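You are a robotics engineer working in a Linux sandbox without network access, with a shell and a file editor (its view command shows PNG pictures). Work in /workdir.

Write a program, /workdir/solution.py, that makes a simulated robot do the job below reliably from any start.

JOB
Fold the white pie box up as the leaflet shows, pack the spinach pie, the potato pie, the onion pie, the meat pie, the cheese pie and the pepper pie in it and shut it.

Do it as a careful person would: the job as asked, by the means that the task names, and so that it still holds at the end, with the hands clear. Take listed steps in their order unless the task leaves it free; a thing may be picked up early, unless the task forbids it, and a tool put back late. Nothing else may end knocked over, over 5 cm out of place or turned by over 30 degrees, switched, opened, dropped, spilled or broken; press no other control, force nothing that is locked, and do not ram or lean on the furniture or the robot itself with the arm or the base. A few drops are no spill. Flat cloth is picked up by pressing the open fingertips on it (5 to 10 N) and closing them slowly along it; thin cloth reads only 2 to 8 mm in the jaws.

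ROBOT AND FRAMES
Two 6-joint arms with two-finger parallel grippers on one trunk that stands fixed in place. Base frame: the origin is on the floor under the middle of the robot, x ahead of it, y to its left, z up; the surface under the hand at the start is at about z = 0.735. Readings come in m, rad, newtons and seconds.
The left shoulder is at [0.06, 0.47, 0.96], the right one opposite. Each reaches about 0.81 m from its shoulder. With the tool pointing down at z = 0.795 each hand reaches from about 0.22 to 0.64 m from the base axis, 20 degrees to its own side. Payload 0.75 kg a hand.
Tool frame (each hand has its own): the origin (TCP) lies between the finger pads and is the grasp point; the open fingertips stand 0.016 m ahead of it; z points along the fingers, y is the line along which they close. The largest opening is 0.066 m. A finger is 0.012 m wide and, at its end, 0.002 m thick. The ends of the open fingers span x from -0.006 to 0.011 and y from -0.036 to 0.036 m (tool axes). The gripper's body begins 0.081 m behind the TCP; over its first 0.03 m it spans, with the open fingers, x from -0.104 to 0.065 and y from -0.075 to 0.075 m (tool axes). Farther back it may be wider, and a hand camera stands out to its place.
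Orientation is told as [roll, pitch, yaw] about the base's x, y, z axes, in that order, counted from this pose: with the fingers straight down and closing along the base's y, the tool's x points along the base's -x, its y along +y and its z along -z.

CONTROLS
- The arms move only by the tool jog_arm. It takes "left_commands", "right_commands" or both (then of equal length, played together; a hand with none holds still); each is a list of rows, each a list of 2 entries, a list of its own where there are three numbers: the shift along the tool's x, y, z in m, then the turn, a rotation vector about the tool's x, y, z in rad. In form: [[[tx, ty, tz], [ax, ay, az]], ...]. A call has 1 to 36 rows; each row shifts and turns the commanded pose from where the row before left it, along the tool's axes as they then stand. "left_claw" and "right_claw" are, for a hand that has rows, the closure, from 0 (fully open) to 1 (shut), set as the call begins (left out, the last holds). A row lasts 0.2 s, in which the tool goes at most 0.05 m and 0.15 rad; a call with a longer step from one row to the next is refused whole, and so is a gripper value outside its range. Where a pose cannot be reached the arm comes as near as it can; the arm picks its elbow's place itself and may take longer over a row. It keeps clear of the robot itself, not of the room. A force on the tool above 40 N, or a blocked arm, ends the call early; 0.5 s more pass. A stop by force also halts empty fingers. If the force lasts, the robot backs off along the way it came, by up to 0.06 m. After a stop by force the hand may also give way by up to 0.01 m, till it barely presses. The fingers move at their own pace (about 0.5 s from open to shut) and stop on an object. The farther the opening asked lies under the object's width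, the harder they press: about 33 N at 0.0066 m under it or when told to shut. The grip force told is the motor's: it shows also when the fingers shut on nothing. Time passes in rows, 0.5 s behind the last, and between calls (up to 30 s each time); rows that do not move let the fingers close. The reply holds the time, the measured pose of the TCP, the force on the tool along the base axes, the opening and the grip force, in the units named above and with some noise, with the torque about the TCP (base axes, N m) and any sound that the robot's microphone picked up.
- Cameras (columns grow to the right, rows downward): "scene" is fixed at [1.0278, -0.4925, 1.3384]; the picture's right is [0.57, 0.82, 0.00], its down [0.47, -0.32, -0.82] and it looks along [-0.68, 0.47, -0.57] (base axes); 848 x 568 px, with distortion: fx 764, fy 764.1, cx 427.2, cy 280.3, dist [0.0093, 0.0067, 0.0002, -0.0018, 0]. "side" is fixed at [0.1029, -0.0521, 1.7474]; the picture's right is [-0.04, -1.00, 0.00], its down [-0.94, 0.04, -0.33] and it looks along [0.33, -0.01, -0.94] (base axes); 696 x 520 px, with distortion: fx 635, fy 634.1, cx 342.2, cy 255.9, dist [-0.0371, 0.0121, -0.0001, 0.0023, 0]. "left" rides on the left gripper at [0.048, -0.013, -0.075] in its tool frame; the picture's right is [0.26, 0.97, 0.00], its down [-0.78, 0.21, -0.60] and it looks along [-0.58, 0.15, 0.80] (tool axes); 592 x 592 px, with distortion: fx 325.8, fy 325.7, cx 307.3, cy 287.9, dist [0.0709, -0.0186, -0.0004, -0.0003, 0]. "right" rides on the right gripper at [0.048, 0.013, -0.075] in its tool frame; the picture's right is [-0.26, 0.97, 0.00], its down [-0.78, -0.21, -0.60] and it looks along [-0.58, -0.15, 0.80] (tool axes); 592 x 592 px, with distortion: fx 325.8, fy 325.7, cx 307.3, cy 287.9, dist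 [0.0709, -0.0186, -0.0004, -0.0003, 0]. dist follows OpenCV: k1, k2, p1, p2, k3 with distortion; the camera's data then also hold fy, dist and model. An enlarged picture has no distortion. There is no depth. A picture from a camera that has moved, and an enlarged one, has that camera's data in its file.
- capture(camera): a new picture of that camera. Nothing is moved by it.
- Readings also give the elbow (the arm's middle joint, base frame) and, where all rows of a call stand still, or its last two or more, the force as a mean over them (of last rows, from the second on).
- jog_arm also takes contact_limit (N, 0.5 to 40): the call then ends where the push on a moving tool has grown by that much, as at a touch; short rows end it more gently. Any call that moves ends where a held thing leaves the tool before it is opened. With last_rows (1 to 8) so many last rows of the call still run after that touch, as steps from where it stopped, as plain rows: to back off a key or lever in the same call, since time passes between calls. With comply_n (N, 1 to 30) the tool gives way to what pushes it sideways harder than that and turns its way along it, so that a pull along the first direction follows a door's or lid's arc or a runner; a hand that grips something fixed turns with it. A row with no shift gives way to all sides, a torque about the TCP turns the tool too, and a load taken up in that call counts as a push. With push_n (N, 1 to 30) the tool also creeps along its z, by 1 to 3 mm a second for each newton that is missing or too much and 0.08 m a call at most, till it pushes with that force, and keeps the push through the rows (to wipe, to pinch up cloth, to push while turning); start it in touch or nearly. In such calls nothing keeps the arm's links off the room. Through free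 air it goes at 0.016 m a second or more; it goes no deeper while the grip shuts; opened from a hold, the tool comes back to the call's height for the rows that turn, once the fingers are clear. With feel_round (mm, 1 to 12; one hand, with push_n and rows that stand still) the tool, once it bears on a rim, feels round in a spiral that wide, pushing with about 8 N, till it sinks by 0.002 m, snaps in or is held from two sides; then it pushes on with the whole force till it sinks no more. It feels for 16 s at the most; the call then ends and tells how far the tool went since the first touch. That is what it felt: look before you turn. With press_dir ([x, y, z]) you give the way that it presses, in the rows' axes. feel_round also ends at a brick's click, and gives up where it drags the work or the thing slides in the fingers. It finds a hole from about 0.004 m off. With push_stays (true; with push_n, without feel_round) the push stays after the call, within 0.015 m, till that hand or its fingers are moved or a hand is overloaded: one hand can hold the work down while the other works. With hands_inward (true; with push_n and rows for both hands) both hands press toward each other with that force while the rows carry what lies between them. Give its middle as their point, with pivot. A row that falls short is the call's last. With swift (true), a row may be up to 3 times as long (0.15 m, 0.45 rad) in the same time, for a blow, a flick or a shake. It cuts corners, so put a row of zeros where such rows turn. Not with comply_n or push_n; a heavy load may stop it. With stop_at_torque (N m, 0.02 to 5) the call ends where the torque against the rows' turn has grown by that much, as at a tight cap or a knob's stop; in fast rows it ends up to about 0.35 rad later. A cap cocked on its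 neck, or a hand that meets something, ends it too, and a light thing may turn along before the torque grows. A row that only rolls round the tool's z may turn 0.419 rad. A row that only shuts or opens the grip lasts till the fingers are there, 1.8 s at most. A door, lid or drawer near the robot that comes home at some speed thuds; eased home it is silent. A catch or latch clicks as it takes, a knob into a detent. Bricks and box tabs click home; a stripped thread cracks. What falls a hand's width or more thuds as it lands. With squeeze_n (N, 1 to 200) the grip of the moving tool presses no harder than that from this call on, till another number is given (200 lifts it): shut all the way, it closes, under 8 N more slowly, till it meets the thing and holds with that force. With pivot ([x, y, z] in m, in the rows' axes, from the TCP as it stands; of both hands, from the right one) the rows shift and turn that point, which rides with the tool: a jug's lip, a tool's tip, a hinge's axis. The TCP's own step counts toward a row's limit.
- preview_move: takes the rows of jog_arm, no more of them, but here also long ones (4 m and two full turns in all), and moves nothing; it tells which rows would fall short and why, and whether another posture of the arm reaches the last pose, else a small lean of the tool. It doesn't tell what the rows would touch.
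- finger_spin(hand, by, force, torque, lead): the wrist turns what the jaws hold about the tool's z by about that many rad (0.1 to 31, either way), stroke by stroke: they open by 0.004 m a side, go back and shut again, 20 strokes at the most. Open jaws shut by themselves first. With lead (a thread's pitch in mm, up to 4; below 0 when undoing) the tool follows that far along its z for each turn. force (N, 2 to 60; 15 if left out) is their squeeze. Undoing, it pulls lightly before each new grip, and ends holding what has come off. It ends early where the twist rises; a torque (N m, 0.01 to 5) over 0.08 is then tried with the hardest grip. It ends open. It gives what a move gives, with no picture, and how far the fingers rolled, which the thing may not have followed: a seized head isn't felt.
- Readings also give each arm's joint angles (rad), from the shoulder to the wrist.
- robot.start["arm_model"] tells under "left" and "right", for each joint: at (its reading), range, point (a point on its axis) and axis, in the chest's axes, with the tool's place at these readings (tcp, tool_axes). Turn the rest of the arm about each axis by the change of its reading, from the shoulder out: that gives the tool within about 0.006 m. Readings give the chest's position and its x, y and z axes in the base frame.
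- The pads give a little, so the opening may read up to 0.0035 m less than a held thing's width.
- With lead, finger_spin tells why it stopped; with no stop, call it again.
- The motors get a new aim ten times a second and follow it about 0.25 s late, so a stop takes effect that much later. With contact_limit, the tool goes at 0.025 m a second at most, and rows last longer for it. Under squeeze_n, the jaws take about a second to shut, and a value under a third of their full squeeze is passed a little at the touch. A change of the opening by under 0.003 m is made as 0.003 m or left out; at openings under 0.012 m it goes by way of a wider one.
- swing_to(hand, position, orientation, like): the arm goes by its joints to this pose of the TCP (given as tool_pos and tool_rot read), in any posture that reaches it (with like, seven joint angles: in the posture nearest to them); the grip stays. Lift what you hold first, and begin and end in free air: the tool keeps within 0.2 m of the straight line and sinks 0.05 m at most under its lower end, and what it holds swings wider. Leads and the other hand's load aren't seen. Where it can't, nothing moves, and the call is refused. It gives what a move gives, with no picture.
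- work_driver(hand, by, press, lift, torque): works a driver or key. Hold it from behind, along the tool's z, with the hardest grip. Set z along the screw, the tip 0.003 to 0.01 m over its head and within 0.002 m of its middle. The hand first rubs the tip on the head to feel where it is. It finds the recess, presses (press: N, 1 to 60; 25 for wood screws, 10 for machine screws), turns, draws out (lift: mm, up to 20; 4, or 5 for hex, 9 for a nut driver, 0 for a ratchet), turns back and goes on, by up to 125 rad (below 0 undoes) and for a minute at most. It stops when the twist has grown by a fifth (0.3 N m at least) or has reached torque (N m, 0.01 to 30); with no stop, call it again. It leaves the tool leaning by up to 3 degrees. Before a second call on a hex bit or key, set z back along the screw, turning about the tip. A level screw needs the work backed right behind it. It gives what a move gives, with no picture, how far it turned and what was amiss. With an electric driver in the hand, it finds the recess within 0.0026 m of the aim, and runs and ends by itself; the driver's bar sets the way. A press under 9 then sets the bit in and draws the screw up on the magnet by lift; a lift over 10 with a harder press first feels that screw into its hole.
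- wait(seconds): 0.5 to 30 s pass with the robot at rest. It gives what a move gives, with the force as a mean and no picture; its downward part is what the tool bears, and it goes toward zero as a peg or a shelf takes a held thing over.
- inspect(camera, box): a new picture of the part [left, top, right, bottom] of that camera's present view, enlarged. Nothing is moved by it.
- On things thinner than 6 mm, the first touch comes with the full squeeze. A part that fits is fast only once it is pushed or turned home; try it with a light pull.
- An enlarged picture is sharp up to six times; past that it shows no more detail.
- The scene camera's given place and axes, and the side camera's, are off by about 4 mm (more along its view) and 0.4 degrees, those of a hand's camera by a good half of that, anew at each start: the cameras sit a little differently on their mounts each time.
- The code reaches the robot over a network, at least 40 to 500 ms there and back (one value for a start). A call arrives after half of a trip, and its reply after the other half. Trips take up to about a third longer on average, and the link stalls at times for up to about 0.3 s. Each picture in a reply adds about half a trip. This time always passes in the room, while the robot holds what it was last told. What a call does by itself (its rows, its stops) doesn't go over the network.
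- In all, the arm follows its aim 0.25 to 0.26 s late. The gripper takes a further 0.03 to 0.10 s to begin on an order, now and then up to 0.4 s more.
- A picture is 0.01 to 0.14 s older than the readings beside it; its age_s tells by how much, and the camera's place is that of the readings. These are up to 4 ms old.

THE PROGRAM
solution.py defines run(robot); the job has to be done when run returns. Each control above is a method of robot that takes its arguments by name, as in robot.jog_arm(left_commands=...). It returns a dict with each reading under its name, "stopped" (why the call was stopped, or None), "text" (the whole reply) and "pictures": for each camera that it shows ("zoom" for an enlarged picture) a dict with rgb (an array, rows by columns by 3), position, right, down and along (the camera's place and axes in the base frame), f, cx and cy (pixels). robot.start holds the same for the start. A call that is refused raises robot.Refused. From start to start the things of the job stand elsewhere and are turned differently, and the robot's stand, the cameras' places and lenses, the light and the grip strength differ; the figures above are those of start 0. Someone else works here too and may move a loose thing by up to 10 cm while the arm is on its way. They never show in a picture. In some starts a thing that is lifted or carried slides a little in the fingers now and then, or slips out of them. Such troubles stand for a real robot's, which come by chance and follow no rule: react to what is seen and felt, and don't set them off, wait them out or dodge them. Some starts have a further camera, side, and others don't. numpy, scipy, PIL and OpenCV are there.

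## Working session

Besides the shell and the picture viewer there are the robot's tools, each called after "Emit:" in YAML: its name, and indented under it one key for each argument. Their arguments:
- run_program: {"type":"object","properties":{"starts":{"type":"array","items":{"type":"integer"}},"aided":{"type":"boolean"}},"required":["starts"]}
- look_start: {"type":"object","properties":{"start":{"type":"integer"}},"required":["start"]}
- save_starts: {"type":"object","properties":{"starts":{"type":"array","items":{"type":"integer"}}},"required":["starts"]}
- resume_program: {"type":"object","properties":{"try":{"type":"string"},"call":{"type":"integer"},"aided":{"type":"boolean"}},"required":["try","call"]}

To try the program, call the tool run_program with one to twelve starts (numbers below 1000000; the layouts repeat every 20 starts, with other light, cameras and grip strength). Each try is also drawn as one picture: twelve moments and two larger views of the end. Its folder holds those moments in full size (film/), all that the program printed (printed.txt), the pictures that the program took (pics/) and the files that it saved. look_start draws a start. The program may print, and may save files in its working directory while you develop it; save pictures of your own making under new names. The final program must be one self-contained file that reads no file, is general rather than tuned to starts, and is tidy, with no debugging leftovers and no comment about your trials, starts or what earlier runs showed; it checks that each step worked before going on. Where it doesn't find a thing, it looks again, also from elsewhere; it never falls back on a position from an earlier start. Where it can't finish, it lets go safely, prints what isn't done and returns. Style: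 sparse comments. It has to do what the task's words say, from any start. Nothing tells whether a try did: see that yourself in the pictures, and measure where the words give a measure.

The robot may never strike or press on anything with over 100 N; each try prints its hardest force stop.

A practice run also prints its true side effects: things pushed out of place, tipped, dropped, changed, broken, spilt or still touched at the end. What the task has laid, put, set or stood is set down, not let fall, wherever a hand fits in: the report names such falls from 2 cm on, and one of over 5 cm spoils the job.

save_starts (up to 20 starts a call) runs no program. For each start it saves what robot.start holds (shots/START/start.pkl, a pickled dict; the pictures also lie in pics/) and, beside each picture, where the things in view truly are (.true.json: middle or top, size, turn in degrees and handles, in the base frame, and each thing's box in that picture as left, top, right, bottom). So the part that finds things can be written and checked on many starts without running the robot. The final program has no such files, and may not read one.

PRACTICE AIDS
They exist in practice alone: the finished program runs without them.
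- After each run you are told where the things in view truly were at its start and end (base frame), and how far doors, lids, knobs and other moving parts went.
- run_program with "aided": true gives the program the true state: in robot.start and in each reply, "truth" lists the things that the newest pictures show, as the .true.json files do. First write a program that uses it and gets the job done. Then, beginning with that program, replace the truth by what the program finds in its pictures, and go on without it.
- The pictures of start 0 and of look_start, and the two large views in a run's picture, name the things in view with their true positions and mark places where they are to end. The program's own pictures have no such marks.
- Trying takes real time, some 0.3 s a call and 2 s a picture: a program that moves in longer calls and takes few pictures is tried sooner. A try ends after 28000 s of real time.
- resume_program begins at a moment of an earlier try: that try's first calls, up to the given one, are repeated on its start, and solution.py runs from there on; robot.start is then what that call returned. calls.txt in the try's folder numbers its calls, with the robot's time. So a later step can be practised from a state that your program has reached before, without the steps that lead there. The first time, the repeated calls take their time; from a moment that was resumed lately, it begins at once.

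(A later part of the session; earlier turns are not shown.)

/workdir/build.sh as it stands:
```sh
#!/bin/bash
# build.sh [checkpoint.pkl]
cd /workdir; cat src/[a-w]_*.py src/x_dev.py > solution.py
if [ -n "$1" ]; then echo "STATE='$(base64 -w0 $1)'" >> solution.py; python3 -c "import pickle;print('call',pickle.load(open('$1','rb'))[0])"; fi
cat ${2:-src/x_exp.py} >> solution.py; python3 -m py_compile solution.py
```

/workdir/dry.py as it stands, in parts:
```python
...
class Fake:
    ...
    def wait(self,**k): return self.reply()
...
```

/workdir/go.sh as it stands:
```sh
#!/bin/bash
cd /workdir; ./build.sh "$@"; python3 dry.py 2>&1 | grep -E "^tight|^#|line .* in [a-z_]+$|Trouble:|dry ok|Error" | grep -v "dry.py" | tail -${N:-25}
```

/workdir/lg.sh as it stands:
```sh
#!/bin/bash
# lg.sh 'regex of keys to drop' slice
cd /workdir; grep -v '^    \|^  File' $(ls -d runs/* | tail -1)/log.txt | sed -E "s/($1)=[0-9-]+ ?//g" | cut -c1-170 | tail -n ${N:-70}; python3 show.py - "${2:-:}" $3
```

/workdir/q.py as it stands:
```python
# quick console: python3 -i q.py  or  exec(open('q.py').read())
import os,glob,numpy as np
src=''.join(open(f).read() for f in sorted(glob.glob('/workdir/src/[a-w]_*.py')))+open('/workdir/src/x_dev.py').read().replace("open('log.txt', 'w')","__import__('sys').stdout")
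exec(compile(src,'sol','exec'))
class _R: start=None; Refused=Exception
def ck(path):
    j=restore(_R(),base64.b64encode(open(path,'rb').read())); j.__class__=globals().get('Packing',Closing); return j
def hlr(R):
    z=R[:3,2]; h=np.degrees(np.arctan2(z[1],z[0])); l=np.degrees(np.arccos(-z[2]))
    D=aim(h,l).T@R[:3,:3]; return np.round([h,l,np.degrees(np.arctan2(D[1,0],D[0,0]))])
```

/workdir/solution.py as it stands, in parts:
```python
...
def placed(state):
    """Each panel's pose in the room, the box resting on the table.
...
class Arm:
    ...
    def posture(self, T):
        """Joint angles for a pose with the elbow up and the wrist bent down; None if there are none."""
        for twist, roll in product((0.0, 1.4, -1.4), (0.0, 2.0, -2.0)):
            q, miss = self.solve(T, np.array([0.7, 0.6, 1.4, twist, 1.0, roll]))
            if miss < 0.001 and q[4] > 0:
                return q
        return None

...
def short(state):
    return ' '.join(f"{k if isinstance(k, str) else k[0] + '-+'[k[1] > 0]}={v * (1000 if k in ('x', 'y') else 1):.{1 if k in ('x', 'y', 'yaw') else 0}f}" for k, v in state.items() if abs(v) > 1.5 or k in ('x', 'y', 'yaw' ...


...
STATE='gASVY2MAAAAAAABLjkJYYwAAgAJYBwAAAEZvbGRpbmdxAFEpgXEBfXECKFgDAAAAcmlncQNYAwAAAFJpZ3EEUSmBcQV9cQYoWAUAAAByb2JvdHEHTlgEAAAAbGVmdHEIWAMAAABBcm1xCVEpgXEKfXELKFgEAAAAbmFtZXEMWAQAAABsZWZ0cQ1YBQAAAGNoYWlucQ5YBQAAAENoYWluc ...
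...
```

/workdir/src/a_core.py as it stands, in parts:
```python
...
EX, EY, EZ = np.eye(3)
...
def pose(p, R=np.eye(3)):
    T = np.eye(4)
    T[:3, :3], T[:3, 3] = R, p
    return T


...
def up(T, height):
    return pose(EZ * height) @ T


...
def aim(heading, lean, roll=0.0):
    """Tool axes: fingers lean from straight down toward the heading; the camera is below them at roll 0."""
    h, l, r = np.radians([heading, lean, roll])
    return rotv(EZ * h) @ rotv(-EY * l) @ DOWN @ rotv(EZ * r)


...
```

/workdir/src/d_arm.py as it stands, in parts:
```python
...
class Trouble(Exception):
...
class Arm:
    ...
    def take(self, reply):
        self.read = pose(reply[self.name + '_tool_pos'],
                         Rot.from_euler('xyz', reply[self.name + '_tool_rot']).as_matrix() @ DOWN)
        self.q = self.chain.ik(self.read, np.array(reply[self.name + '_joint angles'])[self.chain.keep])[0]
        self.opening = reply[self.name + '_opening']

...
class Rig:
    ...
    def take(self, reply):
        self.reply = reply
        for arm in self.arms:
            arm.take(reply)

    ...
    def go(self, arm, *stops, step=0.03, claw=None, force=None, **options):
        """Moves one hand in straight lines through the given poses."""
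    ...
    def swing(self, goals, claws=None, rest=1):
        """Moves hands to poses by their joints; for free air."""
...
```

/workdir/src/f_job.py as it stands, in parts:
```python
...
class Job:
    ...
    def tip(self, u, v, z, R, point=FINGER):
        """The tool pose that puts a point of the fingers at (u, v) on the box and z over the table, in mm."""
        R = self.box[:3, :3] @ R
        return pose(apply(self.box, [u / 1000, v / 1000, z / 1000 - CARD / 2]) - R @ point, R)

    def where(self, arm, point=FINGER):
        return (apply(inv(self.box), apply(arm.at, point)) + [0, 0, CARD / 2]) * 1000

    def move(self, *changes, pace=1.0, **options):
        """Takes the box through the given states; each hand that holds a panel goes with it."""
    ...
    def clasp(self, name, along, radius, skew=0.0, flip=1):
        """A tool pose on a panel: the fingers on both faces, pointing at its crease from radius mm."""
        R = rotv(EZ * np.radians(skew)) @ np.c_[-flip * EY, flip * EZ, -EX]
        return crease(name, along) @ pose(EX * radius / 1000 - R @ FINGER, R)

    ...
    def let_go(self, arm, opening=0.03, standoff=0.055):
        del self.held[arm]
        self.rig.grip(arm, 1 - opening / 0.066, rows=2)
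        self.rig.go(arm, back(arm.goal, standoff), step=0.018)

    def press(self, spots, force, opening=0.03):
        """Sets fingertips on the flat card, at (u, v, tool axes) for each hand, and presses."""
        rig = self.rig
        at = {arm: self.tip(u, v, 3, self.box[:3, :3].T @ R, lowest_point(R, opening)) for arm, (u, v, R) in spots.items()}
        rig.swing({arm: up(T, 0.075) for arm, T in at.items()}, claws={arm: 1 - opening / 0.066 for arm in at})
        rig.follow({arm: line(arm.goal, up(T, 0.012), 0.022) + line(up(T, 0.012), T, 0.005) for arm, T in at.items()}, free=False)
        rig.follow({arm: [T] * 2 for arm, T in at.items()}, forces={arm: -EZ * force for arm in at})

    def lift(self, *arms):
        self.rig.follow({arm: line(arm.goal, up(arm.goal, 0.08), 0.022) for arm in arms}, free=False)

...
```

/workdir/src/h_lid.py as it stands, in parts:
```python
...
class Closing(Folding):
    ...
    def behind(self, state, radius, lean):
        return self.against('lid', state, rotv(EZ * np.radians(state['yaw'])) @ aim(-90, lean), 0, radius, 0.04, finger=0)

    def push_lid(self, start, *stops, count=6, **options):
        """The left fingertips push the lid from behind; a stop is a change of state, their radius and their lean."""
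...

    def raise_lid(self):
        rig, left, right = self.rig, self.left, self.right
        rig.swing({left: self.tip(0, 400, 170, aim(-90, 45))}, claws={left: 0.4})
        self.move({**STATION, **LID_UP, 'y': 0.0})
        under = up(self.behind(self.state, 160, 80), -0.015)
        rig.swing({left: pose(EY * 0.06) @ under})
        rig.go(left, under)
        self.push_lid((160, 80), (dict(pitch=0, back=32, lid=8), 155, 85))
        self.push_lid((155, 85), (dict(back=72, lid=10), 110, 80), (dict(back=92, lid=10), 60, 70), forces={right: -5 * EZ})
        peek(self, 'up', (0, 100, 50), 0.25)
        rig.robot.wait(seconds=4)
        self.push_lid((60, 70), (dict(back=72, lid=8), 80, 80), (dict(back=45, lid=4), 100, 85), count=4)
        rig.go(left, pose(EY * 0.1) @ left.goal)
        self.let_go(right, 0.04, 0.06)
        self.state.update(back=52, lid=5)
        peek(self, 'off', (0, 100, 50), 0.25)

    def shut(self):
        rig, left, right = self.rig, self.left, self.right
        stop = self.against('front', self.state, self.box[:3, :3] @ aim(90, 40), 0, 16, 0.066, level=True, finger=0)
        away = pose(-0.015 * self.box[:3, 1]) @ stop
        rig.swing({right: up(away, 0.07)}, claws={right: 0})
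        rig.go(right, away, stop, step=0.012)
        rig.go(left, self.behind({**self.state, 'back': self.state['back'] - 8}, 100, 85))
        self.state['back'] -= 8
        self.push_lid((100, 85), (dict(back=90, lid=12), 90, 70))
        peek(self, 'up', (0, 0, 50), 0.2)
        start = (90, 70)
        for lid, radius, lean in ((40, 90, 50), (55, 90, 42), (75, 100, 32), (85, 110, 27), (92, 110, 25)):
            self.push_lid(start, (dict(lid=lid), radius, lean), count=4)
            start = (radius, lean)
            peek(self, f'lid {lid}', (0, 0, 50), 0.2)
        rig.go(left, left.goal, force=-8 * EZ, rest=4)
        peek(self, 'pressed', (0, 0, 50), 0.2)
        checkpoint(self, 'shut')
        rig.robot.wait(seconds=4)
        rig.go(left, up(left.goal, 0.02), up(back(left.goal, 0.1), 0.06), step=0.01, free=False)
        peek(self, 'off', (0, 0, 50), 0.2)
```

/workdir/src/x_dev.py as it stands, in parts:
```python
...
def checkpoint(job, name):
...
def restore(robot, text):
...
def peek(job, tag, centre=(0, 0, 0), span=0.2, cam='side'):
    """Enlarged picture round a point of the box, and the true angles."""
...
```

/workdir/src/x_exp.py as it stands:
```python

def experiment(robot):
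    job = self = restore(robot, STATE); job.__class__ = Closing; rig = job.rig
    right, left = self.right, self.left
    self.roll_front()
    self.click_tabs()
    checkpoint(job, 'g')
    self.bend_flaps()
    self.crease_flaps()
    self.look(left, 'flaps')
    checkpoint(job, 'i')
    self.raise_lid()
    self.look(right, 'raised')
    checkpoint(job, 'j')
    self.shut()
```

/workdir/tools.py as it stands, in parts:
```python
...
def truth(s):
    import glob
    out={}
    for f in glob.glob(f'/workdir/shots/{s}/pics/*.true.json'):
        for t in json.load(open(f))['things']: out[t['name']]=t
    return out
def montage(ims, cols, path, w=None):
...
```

```bash
cd /workdir && ls runs/071_start13 | head -70; tail -30 runs/071_start13/log.txt | cut -c1-220; cat show.py; cat tools.py | head -70
```

```text
calls.txt
ck_g.pkl
ck_i.pkl
ck_j.pkl
film
film.png
log.txt
peek_0146.jpg
peek_0148.jpg
peek_0150.jpg
peek_0153.jpg
peek_0164.jpg
peek_0166.jpg
peek_0171.jpg
peek_0178.jpg
peek_0189.jpg
peek_0200.jpg
peek_0211.jpg
peek_0232.jpg
peek_0248.jpg
peek_0264.jpg
peek_0275.jpg
peek_0281.jpg
pics
printed.txt
snap_0157.pkl
snap_0174.pkl
snap_0181.pkl
snap_0192.pkl
snap_0203.pkl
snap_0217.pkl
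snap_0222.pkl
snap_0238.pkl
snap_0254.pkl
snap_0268.pkl
snap_0282.pkl
solution.py
trace.pkl
CHECKPOINT i 268
@ 275 up heel-=91 side-=88 inner=100 top=79 ear-=90 front=89 heel+=98 x=415.0 y=1.0 yaw=-1.1 z 1 tilt 1
@ 281 off side-=88 inner=100 top=79 ear-=90 front=89 lip=100 wing-=98 x=414.0 y=1.0 yaw=-1.1 z 1 tilt 0
look 282 raised x=414.0 y=1.0 yaw=-1.1 lip=100 front=89 top=79 inner=100 ear-=90 heel+=98 wing+=101 wing-=98 heel-=91 ear+=90 side+=89 side-=88 0
CHECKPOINT j 282
stopped: stopped in row 5 (left hand): the force on the tool passed its limit at 62 N (the readings are from after the stop); the
Traceback (most recent call last):
  File "solution.py", line 1173, in run
    experiment(robot)
    ~~~~~~~~~~^^^^^^^
  File "solution.py", line 1289, in experiment
    self.shut()
    ~~~~~~~~~^^
  File "solution.py", line 1054, in shut
    rig.go(left, self.behind({**self.state, 'back': self.state['back'] - 8}, 100, 85))
    ~~~~~~^^^^^^^^^^^^^^^^^^^^^^^^^^^^^^^^^^^^^^^^^^^^^^^^^^^^^^^^^^^^^^^^^^^^^^^^^^^^
  File "solution.py", line 554, in go
    return self.follow({arm: path}, claws=None if claw is None else {arm: claw},
           ~~~~~~~~~~~^^^^^^^^^^^^^^^^^^^^^^^^^^^^^^^^^^^^^^^^^^^^^^^^^^^^^^^^^^
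  File "solution.py", line 546, in follow
    return self.play({arm: arm.joints(path) for arm, path in paths.items()}, **options)
           ~~~~~~~~~^^^^^^^^^^^^^^^^^^^^^^^^^^^^^^^^^^^^^^^^^^^^^^^^^^^^^^^^^^^^^^^^^^^
  File "solution.py", line 509, in play
    waiting = self.send(waiting, options)
  File "solution.py", line 543, in send
    raise Blocked('a hand ran into something')
<run_path>.Blocked: a hand ran into something

import sys,glob; sys.path.insert(0,'/workdir')
from tools import *
d=sorted(glob.glob('/workdir/runs/*'))[-1] if len(sys.argv)<2 or sys.argv[1]=='-' else sorted(glob.glob(f'/workdir/runs/{sys.argv[1]}*'))[-1]
fs=sorted(glob.glob(d+'/peek_*.jpg')); print(d,len(fs))
if len(sys.argv)>2: fs=eval('fs['+sys.argv[2]+']')
cols=int(sys.argv[3]) if len(sys.argv)>3 else (3 if len(fs)<=9 else 4)
if fs: montage([Image.open(f) for f in fs],cols,'/workdir/pics/m0.png',w=min(1200//cols,400))
import pickle, json, numpy as np, cv2
from PIL import Image
def load(s): return pickle.load(open(f'/workdir/shots/{s}/start.pkl','rb'))
def truth(s):
    import glob
    out={}
    for f in glob.glob(f'/workdir/shots/{s}/pics/*.true.json'):
        for t in json.load(open(f))['things']: out[t['name']]=t
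    return out
def montage(ims, cols, path, w=None):
    ims=[np.asarray(i) for i in ims]
    if w: ims=[cv2.resize(i,(w,int(i.shape[0]*w/i.shape[1])),interpolation=cv2.INTER_AREA) for i in ims]
    H=max(i.shape[0] for i in ims);W=max(i.shape[1] for i in ims)
    rows=(len(ims)+cols-1)//cols
    out=np.zeros((rows*H,cols*W,3),np.uint8)
    for k,i in enumerate(ims):
        if i.ndim==2: i=np.dstack([i]*3)
        out[(k//cols)*H:(k//cols)*H+i.shape[0],(k%cols)*W:(k%cols)*W+i.shape[1]]=i[...,:3]
    Image.fromarray(out).save(path)
def loadpic(path):
    j=json.load(open(path.replace('.png','.json')))
    p={k:(np.array(v) if isinstance(v,list) else v) for k,v in j.items()}
    p['rgb']=np.array(Image.open(path).convert('RGB'))
    return p
def project(p,P):
    P=np.asarray(P,float); d=P-p['position']
    z=d@p['along']; x=d@p['right']/z; y=d@p['down']/z
    if p.get('dist') is not None:
        k1,k2,p1,p2,k3=p['dist']; r2=x*x+y*y; f=1+k1*r2+k2*r2*r2+k3*r2**3
        x,y=x*f+2*p1*x*y+p2*(r2+2*x*x), y*f+p1*(r2+2*y*y)+2*p2*x*y
    return np.stack([p['f']*x+p['cx'],p.get('fy',p['f'])*y+p['cy']],-1)
def ortho(p,c,yaw,z,ur,vr,res):
    a=np.radians(yaw); ex=np.array([np.cos(a),np.sin(a),0]); ey=np.array([-np.sin(a),np.cos(a),0])
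    u=np.arange(ur[0],ur[1],res); v=np.arange(vr[0],vr[1],res)
    V,U=np.meshgrid(v,u)
    P=np.array([c[0],c[1],z])+U[...,None]*ex+V[...,None]*ey
    q=project(p,P).astype(np.float32)
    return cv2.remap(p['rgb'],q[...,0],q[...,1],cv2.INTER_CUBIC)
```

View /workdir/start0/pics/000_scene.png

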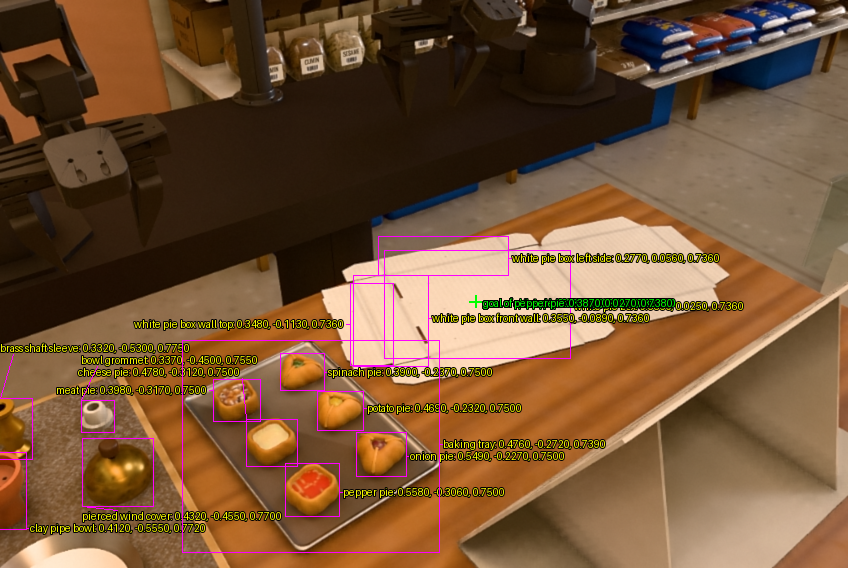

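```bash
cd /workdir && python3 - <<'E'
import re
s=open('src/h_lid.py').read()
a=s.index("    def raise_lid(self):"); b=s.index("    def shut(self):")
s=s[:a]+'''    def raise_lid(self):
        rig, left, right, wing = self.rig, self.left, self.right, ('wing', -1)
        self.take(left, wing, self.clasp(wing, 255, 17, -30, 1), bent=92 - self.state[wing], opening=0.04, look=False)
        self.move(dict(back=52, lid=6), forces={right: -5 * EZ}, pace=1.5)
        peek(self, 'lifted', (0, 100, 50), 0.25)
        rig.robot.wait(seconds=2)
        self.move(dict(back=33, lid=2), pace=1.5)
        self.let_go(left, 0.025, 0.05)
        peek(self, 'off', (0, 100, 50), 0.25)
        rig.swing({left: self.tip(0, 380, 220, aim(-90, 45))}, claws={left: 0.4})
        self.look(left, 'lifted')
        under = up(self.behind(self.state, 155, 85), -0.02)
        rig.swing({left: pose(EY * 0.08) @ under})
        rig.go(left, under)
        self.push_lid((155, 85), (dict(back=72, lid=10), 110, 80), (dict(back=92, lid=10), 60, 70), forces={right: -5 * EZ})
        peek(self, 'up', (0, 100, 50), 0.25)
        rig.robot.wait(seconds=4)
        self.push_lid((60, 70), (dict(back=72, lid=8), 80, 80), (dict(back=45, lid=4), 100, 85), count=4)
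        rig.go(left, pose(EY * 0.1) @ left.goal)
        self.let_go(right, 0.04, 0.06)
        self.state.update(back=52, lid=5)
        peek(self, 'off', (0, 100, 50), 0.25)

'''+s[b:]
open('src/h_lid.py','w').write(s)
open('src/x_exp.py','w').write('''

def experiment(robot):
    job = self = restore(robot, STATE); job.__class__ = Closing; rig = job.rig
    right, left = self.right, self.left
    self.raise_lid()
    self.look(right, 'raised')
    checkpoint(job, 'j')
    self.shut()
''')
E
./go.sh runs/071_start13/ck_i.pkl
```

```text
call 268
tight raise_lid:1034 experiment:1285 {'jump': np.float64(0.49)}
tight push_lid:1029 raise_lid:1048 {'lbox': -23}
tight shut:1059 experiment:1288 {'rtray': 0}
tight shut:1060 experiment:1288 {'rtray': 10}
tight push_lid:1029 shut:1062 {'rtray': 10}
tight push_lid:1029 shut:1066 {'rtray': 10}
tight push_lid:1029 shut:1066 {'rtray': 10}
tight push_lid:1029 shut:1066 {'rtray': 10}
tight push_lid:1029 shut:1066 {'rtray': 10}
tight push_lid:1029 shut:1066 {'rtray': 10}
tight shut:1069 experiment:1288 {'rtray': 10}
tight shut:1073 experiment:1288 {'rtray': 10}
dry ok 26 calls 199 rows
```

```bash
cd /workdir && sed -n 1034p solution.py; python3 - <<'E'
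exec(open('q.py').read())
j=ck('runs/071_start13/ck_i.pkl'); w=('wing',-1)
print(short(j.state), hlr(j.left.at))
for flip in(1,-1):
  for back in (0,20,35,52):
    T=placed({**j.state,w:92,'back':back,'lid':back/9})[w]@j.clasp(w,255,17,-30,flip)
    q=j.left.posture(T); print(flip,back,T[:3,3]*1000,hlr(T),None if q is None else q.round(2))
E
```

```text
        self.move(dict(back=52, lid=6), forces={right: -5 * EZ}, pace=1.5)
x=394.0 y=-10.0 yaw=0.8 lip=100 front=89 top=79 inner=100 ear-=90 heel+=99 wing+=101 wing-=98 heel-=91 ear+=90 side+=89 side-=88 [ 92.   9. -89.]
1 0 [305.1 249.1 768.9] [-93.  30.  -4.] [ 0.4  0.4  2.4  1.3  0.5 -2.2]
1 20 [305.4 225.3 826.9] [-102.    8.  -13.] [ 0.7  0.2  2.2  0.2  0.7 -0.9]
1 35 [305.8 194.2 862.2] [ 102.    9. -170.] [ 0.9  0.3  1.9 -0.1  1.1 -0.6]
1 52 [306.4 148.8 889.9] [  95.   28. -178.] [ 1.   0.6  1.4 -0.2  1.6 -0.4]
-1 0 [304.9 254.5 765.8] [-93.  30. 176.] [0.4 0.4 2.4 1.3 0.5 0.9]
-1 20 [305.2 231.4 826. ] [-102.    8.  167.] [0.7 0.2 2.2 0.2 0.7 2.2]
-1 35 [305.6 200.4 863.2] [102.   9.  10.] [ 0.9  0.3  1.9 -0.1  1.1  2.6]
-1 52 [306.3 154.3 892.8] [95. 28.  2.] [ 1.   0.5  1.4 -0.2  1.6  2.7]
```

```bash
cd /workdir && sed -i 's/self.clasp(wing, 255, 17, -30, 1), bent=92/self.clasp(wing, 255, 17, -23, 1), bent=92/' src/h_lid.py && ./go.sh runs/071_start13/ck_i.pkl | grep -v rtray
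```

```text
call 268
tight raise_lid:1034 experiment:1285 {'hands': -5, 'jump': np.float64(0.5)}
tight push_lid:1029 raise_lid:1048 {'lbox': -23}
dry ok 26 calls 195 rows
```

Emit:
resume_program:
  try: "071_start13"
  call: 268
  aided: true

```text
start 13: the program ran to its end; ended at 522 s after 13 calls; force stops 1, the hardest at 41 N; side effects: pie box left side is still touched; picture: runs/072_start13/film.png
truly, at the start (base frame, m): white pie box middle [0.437, 0.024, 0.736], turned -1.0 degrees; spinach pie middle [0.407, -0.229, 0.75], turned -99.0 degrees; white pie box inside top [0.437, 0.026, 0.738], turned -1.0 degrees; potato pie middle [0.487, -0.234, 0.75], turned -90.0 degrees; onion pie middle [0.567, -0.239, 0.75], turned -81.0 degrees; meat pie middle [0.406, -0.31, 0.75], turned -99.0 degrees; cheese pie middle [0.486, -0.314, 0.75], turned -90.0 degrees; pepper pie middle [0.566, -0.319, 0.75], turned -81.0 degrees; pierced wind cover middle [0.432, -0.455, 0.77], turned -90.0 degrees; baking tray middle [0.488, -0.274, 0.739], turned -93.0 degrees; bowl grommet middle [0.337, -0.45, 0.755], turned -90.0 degrees; brass shaft sleeve middle [0.332, -0.53, 0.775], turned -90.0 degrees; clay pipe bowl middle [0.412, -0.555, 0.772], turned -90.0 degrees; white pie box inner wall middle [0.433, -0.143, 0.736], turned to 0.0 degrees (shut 90.0, open 0.0); white pie box left side middle [0.323, 0.027, 0.736], turned to 0.0 degrees (shut 90.0, open 0.0); white pie box wall top middle [0.433, -0.119, 0.736], turned to 0.0 degrees (shut 90.0, open 0.0)
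truly, at the end (base frame, m): white pie box middle [0.396, -0.01, 0.74], turned 1.0 degrees; spinach pie middle [0.407, -0.229, 0.75], turned -99.0 degrees; white pie box inside top [0.396, -0.008, 0.741], turned 1.0 degrees; potato pie middle [0.487, -0.234, 0.75], turned -90.0 degrees; onion pie middle [0.567, -0.239, 0.75], turned -81.0 degrees; meat pie middle [0.406, -0.31, 0.75], turned -99.0 degrees; cheese pie middle [0.486, -0.314, 0.75], turned -90.0 degrees; pepper pie middle [0.566, -0.319, 0.75], turned -81.0 degrees; white pie box left side middle [0.304, -0.011, 0.758], turned to 91.0 degrees (shut 90.0, open 0.0); white pie box left front ear middle [0.332, -0.104, 0.759], turned to 89.6 degrees (shut 90.0, open 0.0); white pie box lid flap middle [0.39, 0.307, 0.781], turned to 99.7 degrees (shut 90.0, open 0.0); white pie box inner wall middle [0.396, -0.1, 0.763], turned to 99.6 degrees (shut 90.0, open 0.0); white pie box wall top middle [0.395, -0.103, 0.784], turned to 79.3 degrees (shut 90.0, open 0.0); white pie box front wall middle [0.396, -0.107, 0.762], turned to 89.4 degrees (shut 90.0, open 0.0); white pie box left back ear middle [0.327, 0.082, 0.758], turned to 91.1 degrees (shut 90.0, open 0.0); white pie box lid middle [0.392, 0.22, 0.756], turned to -2.7 degrees (shut 90.0, open 0.0)
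truly, parts that move: white pie box inner wall turns from 90 (shut) to 0 (open) degrees: 0 at the start, 0 to 110.7 on the way, 99.6 at the end; white pie box left side turns from 90 (shut) to 0 (open) degrees: 0 at the start, 0 to 91.8 on the way, 91 at the end; white pie box wall top turns from 90 (shut) to 0 (open) degrees: 0 at the start, 0 to 86.4 on the way, 79.3 at the end; white pie box left back ear turns from 90 (shut) to 0 (open) degrees: 91.1 at the start, 91.1 to 91.1 on the way, 91.1 at the end; white pie box left front ear turns from 90 (shut) to 0 (open) degrees: 86.8 at the start, 86.5 to 106.6 on the way, 89.6 at the end; white pie box front wall turns from 90 (shut) to 0 (open) degrees: 41.4 at the start, 41.4 to 91.4 on the way, 89.4 at the end; white pie box back wall turns from 90 (shut) to 0 (open) degrees: 0 at the start, -4.4 to 8.4 on the way, 8.4 at the end; white pie box right front ear turns from 90 (shut) to 0 (open) degrees: 82.4 at the start, 82.4 to 99.6 on the way, 89.5 at the end
EXC
```

```bash
cd /workdir && ./lg.sh 'inner|top|ear.|front' :
```

```text
take ('wing', -1) 0.0017
@ 273 lifted side-=92 wing-=96 lip=100 lid=6 x=402.0 y=-17.0 yaw=-3.0 z 13 tilt 6
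@ 278 off side-=91 wing-=94 heel-=91 x=396.0 y=-11.0 yaw=0.8 z 5 tilt 3
look 280 lifted x=396.0 y=-10.0 yaw=0.8 lip=100 back=8 lid=-3 heel+=99 wing+=101 wing-=94 heel-=91 side+=89 side-=91 3
stopped: stopped in row 19 (left hand): the force on the tool passed its limit at 41 N (the readings are from after the stop); th
Traceback (most recent call last):
<run_path>.Blocked: a hand ran into something

/workdir/runs/072_start13 2
```

View /workdir/pics/m0.png

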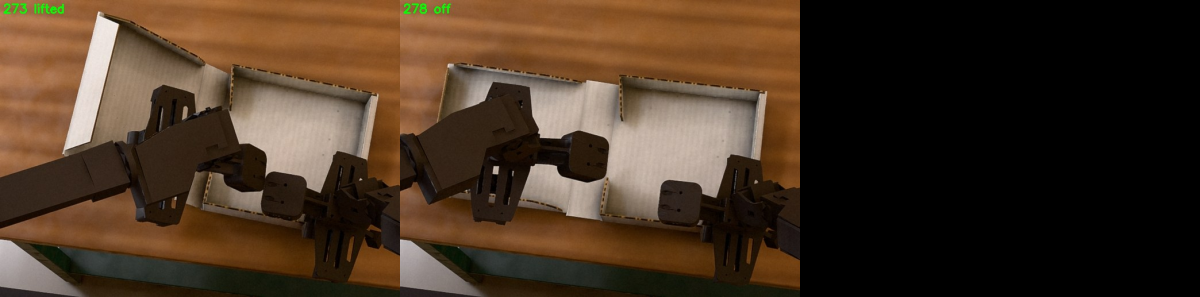

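```bash
cd /workdir && python3 - <<'E'
s=open('src/h_lid.py').read()
a=s.index("    def raise_lid(self):"); b=s.index("    def shut(self):")
s=s[:a]+'''    def raise_lid(self):
        rig, left, right, wing = self.rig, self.left, self.right, ('wing', -1)
        self.let_go(right, 0.04, 0.06)
        self.press({right: (15, -15, aim(88, 38))}, 10, 0.066)
        self.take(left, wing, self.clasp(wing, 250, 17, -38, -1), bent=92 - self.state[wing], opening=0.04, look=False)
        self.move(dict(back=72, lid=6), pace=1.2)
        peek(self, 'lifted', (0, 100, 50), 0.25)
        rig.robot.wait(seconds=2)
        self.move(dict(back=40, lid=2), pace=1.5)
        self.let_go(left, 0.025, 0.05)
        peek(self, 'off', (0, 100, 50), 0.25)
        rig.swing({left: self.tip(0, 400, 220, aim(-90, 55))}, claws={left: 0.4})
        self.look(left, 'lifted')
        if self.state['back'] < 22:
            raise Trouble('low')
        under = up(self.behind(self.state, 155, 85), -0.015)
        rig.swing({left: pose(EY * 0.08) @ under})
        rig.go(left, under)
        self.push_lid((155, 85), (dict(back=72, lid=10), 110, 80), (dict(back=92, lid=10), 60, 70))
        peek(self, 'up', (0, 100, 50), 0.25)
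        rig.robot.wait(seconds=4)
        self.push_lid((60, 70), (dict(back=72, lid=8), 80, 80), (dict(back=45, lid=4), 100, 85), count=4)
        rig.go(left, pose(EY * 0.1) @ left.goal)
        self.lift(right)
        self.state.update(back=52, lid=5)
        peek(self, 'off', (0, 100, 50), 0.25)

'''+s[b:]
open('src/h_lid.py','w').write(s)
E
./go.sh runs/071_start13/ck_i.pkl | grep -v "rtray': 10"
```

```text
call 268
tight press:784 raise_lid:1034 {'rbox': -1}
tight take:751 raise_lid:1035 {'rbox': -1}
tight take:754 raise_lid:1035 {'rbox': -1}
tight take:755 raise_lid:1035 {'rbox': -1}
tight raise_lid:1036 experiment:1289 {'rbox': 1, 'jump': np.float64(0.4)}
tight raise_lid:1039 experiment:1289 {'rbox': 1}
tight let_go:775 raise_lid:1040 {'rbox': 1}
tight let_go:776 raise_lid:1040 {'rbox': 1}
tight raise_lid:1042 experiment:1289 {'rbox': 1}
tight raise_lid:1047 experiment:1289 {'rbox': 1}
tight raise_lid:1048 experiment:1289 {'rbox': 1}
tight push_lid:1029 raise_lid:1049 {'rbox': 1}
tight push_lid:1029 raise_lid:1052 {'lbox': -23, 'rbox': 1}
tight raise_lid:1053 experiment:1289 {'rbox': 1}
tight shut:1063 experiment:1292 {'rtray': 0}
dry ok 32 calls 277 rows
```

```bash
cd /workdir && sed -i 's/(15, -15, aim(88, 38))/(20, -25, aim(88, 20))/' src/h_lid.py; ./go.sh runs/071_start13/ck_i.pkl | grep -v "rtray': 10"
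```

```text
call 268
tight raise_lid:1036 experiment:1289 {'jump': np.float64(0.4)}
tight push_lid:1029 raise_lid:1049 {'rbox': 4}
tight push_lid:1029 raise_lid:1052 {'lbox': -23}
tight shut:1063 experiment:1292 {'rtray': 0}
dry ok 32 calls 284 rows
```

```bash
cd /workdir && sed -i 's/(20, -25, aim(88, 20))/(20, -38, aim(88, 21))/' src/h_lid.py; ./go.sh runs/071_start13/ck_i.pkl | grep -v "rtray': 10"
```

```text
call 268
tight raise_lid:1036 experiment:1289 {'jump': np.float64(0.4)}
tight push_lid:1029 raise_lid:1052 {'lbox': -23}
tight shut:1063 experiment:1292 {'rtray': 0}
dry ok 32 calls 282 rows
```

Emit:
resume_program:
  try: "071_start13"
  call: 268
  aided: true

```text
start 13: the program ran to its end; ended at 589 s after 49 calls; force stops 0; side effects: pie box front is still touched; pie box lid is still touched; picture: runs/073_start13/film.png
truly, at the start (base frame, m): white pie box middle [0.437, 0.024, 0.736], turned -1.0 degrees; spinach pie middle [0.407, -0.229, 0.75], turned -99.0 degrees; white pie box inside top [0.437, 0.026, 0.738], turned -1.0 degrees; potato pie middle [0.487, -0.234, 0.75], turned -90.0 degrees; onion pie middle [0.567, -0.239, 0.75], turned -81.0 degrees; meat pie middle [0.406, -0.31, 0.75], turned -99.0 degrees; cheese pie middle [0.486, -0.314, 0.75], turned -90.0 degrees; pepper pie middle [0.566, -0.319, 0.75], turned -81.0 degrees; pierced wind cover middle [0.432, -0.455, 0.77], turned -90.0 degrees; baking tray middle [0.488, -0.274, 0.739], turned -93.0 degrees; bowl grommet middle [0.337, -0.45, 0.755], turned -90.0 degrees; brass shaft sleeve middle [0.332, -0.53, 0.775], turned -90.0 degrees; clay pipe bowl middle [0.412, -0.555, 0.772], turned -90.0 degrees; white pie box inner wall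 middle [0.433, -0.143, 0.736], turned to 0.0 degrees (shut 90.0, open 0.0); white pie box left side middle [0.323, 0.027, 0.736], turned to 0.0 degrees (shut 90.0, open 0.0); white pie box wall top middle [0.433, -0.119, 0.736], turned to 0.0 degrees (shut 90.0, open 0.0)
truly, at the end (base frame, m): white pie box middle [0.394, -0.008, 0.736], turned -1.0 degrees; spinach pie middle [0.407, -0.229, 0.75], turned -99.0 degrees; white pie box inside top [0.394, -0.006, 0.738], turned -1.0 degrees; potato pie middle [0.487, -0.234, 0.75], turned -90.0 degrees; onion pie middle [0.567, -0.239, 0.75], turned -81.0 degrees; meat pie middle [0.406, -0.31, 0.75], turned -99.0 degrees; cheese pie middle [0.486, -0.314, 0.75], turned -90.0 degrees; pepper pie middle [0.566, -0.319, 0.75], turned -81.0 degrees; white pie box front wall middle [0.392, -0.105, 0.758], turned to 89.4 degrees (shut 90.0, open 0.0); white pie box inner wall middle [0.392, -0.098, 0.76], turned to 99.6 degrees (shut 90.0, open 0.0); white pie box wall top middle [0.392, -0.102, 0.78], turned to 79.3 degrees (shut 90.0, open 0.0); white pie box lid flap middle [0.394, 0.003, 0.92], turned to 99.5 degrees (shut 90.0, open 0.0); white pie box right front ear middle [0.457, -0.103, 0.758], turned to 89.6 degrees (shut 90.0, open 0.0); white pie box left front ear middle [0.328, -0.101, 0.758], turned to 89.6 degrees (shut 90.0, open 0.0); white pie box lid middle [0.395, 0.063, 0.853], turned to 60.5 degrees (shut 90.0, open 0.0); white pie box right lid wing middle [0.479, 0.046, 0.847], turned to 101.1 degrees (shut 90.0, open 0.0)
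truly, parts that move: white pie box inner wall turns from 90 (shut) to 0 (open) degrees: 0 at the start, 0 to 99.6 on the way, 99.6 at the end; white pie box left side turns from 90 (shut) to 0 (open) degrees: 0 at the start, 0 to 88.4 on the way, 88.4 at the end; white pie box wall top turns from 90 (shut) to 0 (open) degrees: 0 at the start, 0 to 79.3 on the way, 79.3 at the end; white pie box left front ear turns from 90 (shut) to 0 (open) degrees: 89.7 at the start, 89.5 to 89.8 on the way, 89.6 at the end; white pie box lid flap turns from 90 (shut) to 0 (open) degrees: 99.7 at the start, 99.5 to 100 on the way, 99.5 at the end; white pie box front wall turns from 90 (shut) to 0 (open) degrees: 89.4 at the start, 89.4 to 89.5 on the way, 89.4 at the end; white pie box lid turns from 90 (shut) to 0 (open) degrees: -0 at the start, -0 to 91.4 on the way, 60.5 at the end; white pie box left lid wing turns from 90 (shut) to 0 (open) degrees: 98.4 at the start, 91.9 to 98.4 on the way, 92 at the end
```

```bash
cd /workdir && ./lg.sh 'inner|top|ear.|front' :
```

```text
take ('wing', -1) 0.0017
@ 279 lifted lip=100 lid=11 wing-=94 side+=89 x=396.0 y=-9.0 yaw=-0.8 z 1 tilt 0
@ 284 off side-=88 wing-=92 side+=89 heel+=98 x=396.0 y=-9.0 yaw=-0.8 z 0 tilt 0
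look 287 lifted x=396.0 y=-9.0 yaw=-0.8 lip=100 back=23 heel+=98 wing+=101 wing-=92 heel-=91 side+=89 side-=88 0
@ 291 up lid=10 side+=89 back=90 wing+=101 x=396.0 y=-9.0 yaw=-0.8 z 0 tilt 0
@ 296 off lip=100 side+=89 x=394.0 y=-10.0 yaw=-0.8 z 0 tilt 0
look 297 raised x=394.0 y=-10.0 yaw=-0.8 lip=100 back=91 heel+=98 wing+=101 wing-=92 heel-=91 side+=89 side-=88 0
CHECKPOINT j 297
@ 302 up lip=100 lid=9 wing+=101 x=393.0 y=-8.0 yaw=-1.1 z 2 tilt 1
@ 304 lid 40 lid=46 heel+=99 back=91 x=396.0 y=-8.0 yaw=-1.0 z 25 tilt 15
@ 306 lid 55 lid=52 wing-=92 wing+=101 x=396.0 y=-10.0 yaw=-1.1 z 2 tilt 1
@ 308 lid 75 lip=100 lid=72 wing+=101 x=396.0 y=-10.0 yaw=-1.1 z 0 tilt 0
@ 310 lid 85 lip=100 lid=83 wing+=101 x=396.0 y=-9.0 yaw=-1.1 z 0 tilt 0
@ 312 lid 92 lip=100 lid=89 wing+=101 x=396.0 y=-9.0 yaw=-1.1 z 0 tilt 0
@ 314 pressed lip=100 lid=91 wing+=101 x=395.0 y=-8.0 yaw=-1.1 z 0 tilt 0
CHECKPOINT shut 314
@ 317 off lip=100 lid=60 wing+=101 x=394.0 y=-8.0 yaw=-1.1 z 0 tilt 0
/workdir/runs/073_start13 12
```

View /workdir/pics/m0.png

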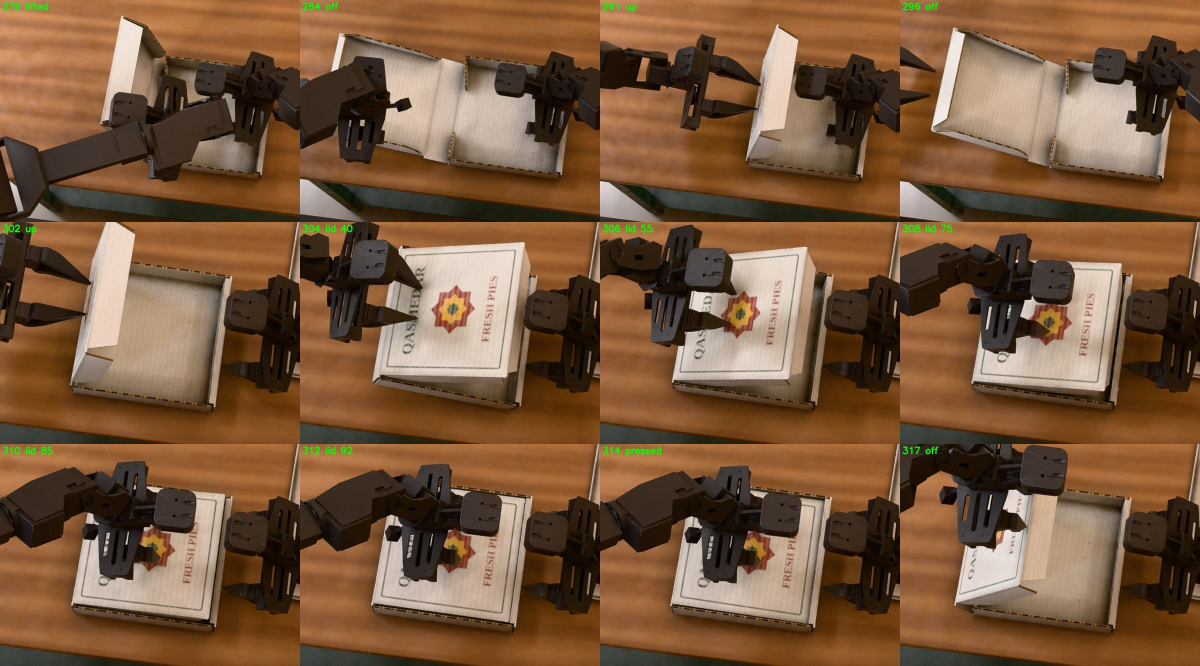

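```bash
cd /workdir; ls -la pics | grep -i -E "leaf|lf|sheet" ; ls pics | head -80; ls runs/002_start2 runs/003_start13 | head -60
```

```text
m0.png
m1.png
runs/002_start2:
calls.txt
film
film.png
pics
printed.txt
solution.py

runs/003_start13:
calls.txt
film
film.png
log.pkl
pics
printed.txt
solution.py
```

```bash
cd /workdir && ls -la runs/002_start2/pics runs/002_start2/film | head -50; cat runs/002_start2/calls.txt; ls *.png *.jpg 2>/dev/null; python3 - <<'E'
from tools import *
t=truth(13)
for k,v in t.items():
    if 'lid' in k or 'leaf' in k or k=='white pie box' or 'inside' in k: print(v)
E
```

```text
runs/002_start2/film:
total 3248
drwxr-xr-x 2 agent agent   4096 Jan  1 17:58 .
drwxr-xr-x 4 agent agent   4096 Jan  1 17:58 ..
-rw-r--r-- 1 agent agent 276465 Jan  1  1970 00_0s.png
-rw-r--r-- 1 agent agent 276465 Jan  1  1970 01_0s.png
-rw-r--r-- 1 agent agent 276465 Jan  1  1970 02_0s.png
-rw-r--r-- 1 agent agent 276465 Jan  1  1970 03_0s.png
-rw-r--r-- 1 agent agent 276465 Jan  1  1970 04_0s.png
-rw-r--r-- 1 agent agent 276465 Jan  1  1970 05_0s.png
-rw-r--r-- 1 agent agent 272830 Jan  1  1970 06_4s.png
-rw-r--r-- 1 agent agent 272830 Jan  1  1970 07_4s.png
-rw-r--r-- 1 agent agent 272830 Jan  1  1970 08_4s.png
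-rw-r--r-- 1 agent agent 272830 Jan  1  1970 09_4s.png
-rw-r--r-- 1 agent agent 272830 Jan  1  1970 10_4s.png
-rw-r--r-- 1 agent agent 272830 Jan  1  1970 11_4s.png

runs/002_start2/pics:
total 5804
drwxr-xr-x 2 agent agent   4096 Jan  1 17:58 .
drwxr-xr-x 4 agent agent   4096 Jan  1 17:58 ..
-rw-r--r-- 1 agent agent    274 Jan  1  1970 000_left.json
-rw-r--r-- 1 agent agent 469786 Jan  1  1970 000_left.png
-rw-r--r-- 1 agent agent    277 Jan  1  1970 000_right.json
-rw-r--r-- 1 agent agent 491024 Jan  1  1970 000_right.png
-rw-r--r-- 1 agent agent    275 Jan  1  1970 000_scene.json
-rw-r--r-- 1 agent agent 711244 Jan  1  1970 000_scene.png
-rw-r--r-- 1 agent agent    277 Jan  1  1970 000_side.json
-rw-r--r-- 1 agent agent 547674 Jan  1  1970 000_side.png
-rw-r--r-- 1 agent agent    199 Jan  1  1970 001_zoom.json
-rw-r--r-- 1 agent agent 543734 Jan  1  1970 001_zoom.png
-rw-r--r-- 1 agent agent    200 Jan  1  1970 002_zoom.json
-rw-r--r-- 1 agent agent 546428 Jan  1  1970 002_zoom.png
-rw-r--r-- 1 agent agent    200 Jan  1  1970 003_zoom.json
-rw-r--r-- 1 agent agent 519716 Jan  1  1970 003_zoom.png
-rw-r--r-- 1 agent agent    277 Jan  1  1970 005_side.json
-rw-r--r-- 1 agent agent 545006 Jan  1  1970 005_side.png
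-rw-r--r-- 1 agent agent    199 Jan  1  1970 006_zoom.json
-rw-r--r-- 1 agent agent 514698 Jan  1  1970 006_zoom.png
-rw-r--r-- 1 agent agent    199 Jan  1  1970 007_zoom.json
-rw-r--r-- 1 agent agent 497288 Jan  1  1970 007_zoom.png
-rw-r--r-- 1 agent agent    199 Jan  1  1970 008_zoom.json
-rw-r--r-- 1 agent agent 483468 Jan  1  1970 008_zoom.png
1 0.1 s inspect
2 0.2 s inspect
3 0.3 s inspect
4 3.2 s jog_arm
5 3.3 s capture
6 3.4 s inspect
7 3.5 s inspect
8 3.6 s inspect
{'name': 'white pie box', 'centre': [0.437, 0.024, 0.736], 'size': [0.183, 0.193, 0.003], 'yaw': -1.0, 'tilt': 0, 'foot_top_z': [0.735, 0.738], 'box': [201, 137, 370, 294]}
{'name': 'white pie box inside', 'top': [0.437, 0.026, 0.738], 'size': [0.156, 0.156], 'yaw': -1.0}
```

```bash
cd /workdir && python3 - <<'E'
from tools import *
montage([Image.open(f'runs/002_start2/pics/{n}_zoom.png') for n in ('001','002','003','006','007','008')],3,'pics/m1.png',w=520)
E
```

```text
(no output)
```

View /workdir/pics/m1.png

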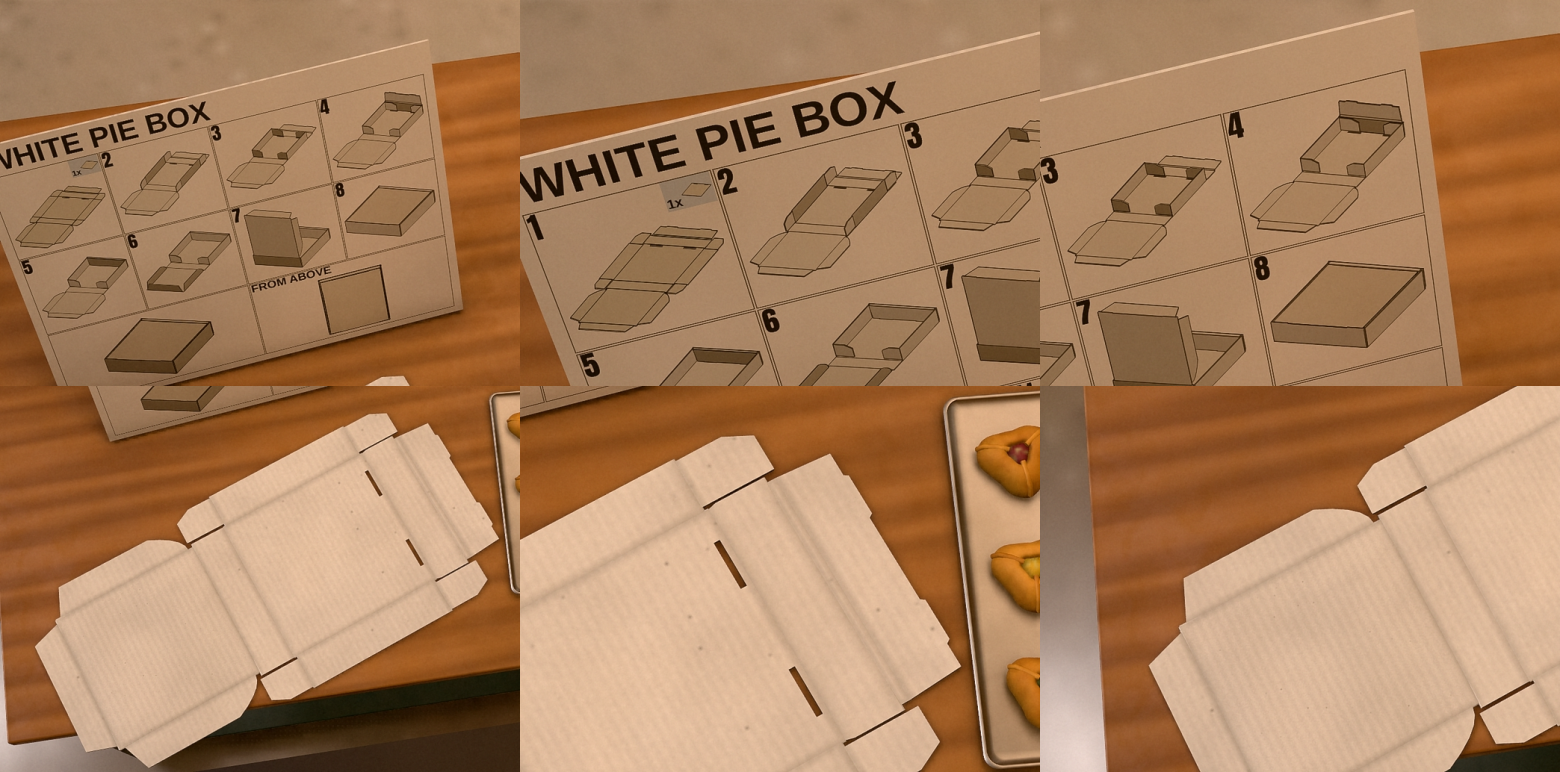

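```bash
cd /workdir && cat > src/x_exp.py <<'E'


def experiment(robot):
    job = self = restore(robot, STATE); job.__class__ = Closing; rig = job.rig
    right, left = self.right, self.left
    self.state['lid'] = 90; self.state['back'] = 90
    rig.go(left, left.goal, force=-2 * EZ)
    rig.go(left, self.behind(self.state, 165, 33), step=0.008, force=-2 * EZ - 2 * EY)
    for f in (6, 14, 22, 30):
        rig.go(left, left.goal, force=-f * EZ - 3 * EY, rest=4)
        peek(self, f'press {f}', (0, 0, 40), 0.16)
    rig.robot.wait(seconds=20)
    rig.go(left, left.goal, force=-2 * EZ)
    for k in range(4):
        rig.go(left, up(left.goal, 0.008), step=0.004, free=False)
        peek(self, f'up {self.where(left)}', (0, 0, 40), 0.16)
        peek(self, f'', (0, 0, 40), 0.16, 'scene')
E
./go.sh runs/073_start13/ck_shut.pkl | grep -v "rtray': 10"
```

```text
call 314
dry ok 11 calls 45 rows
```

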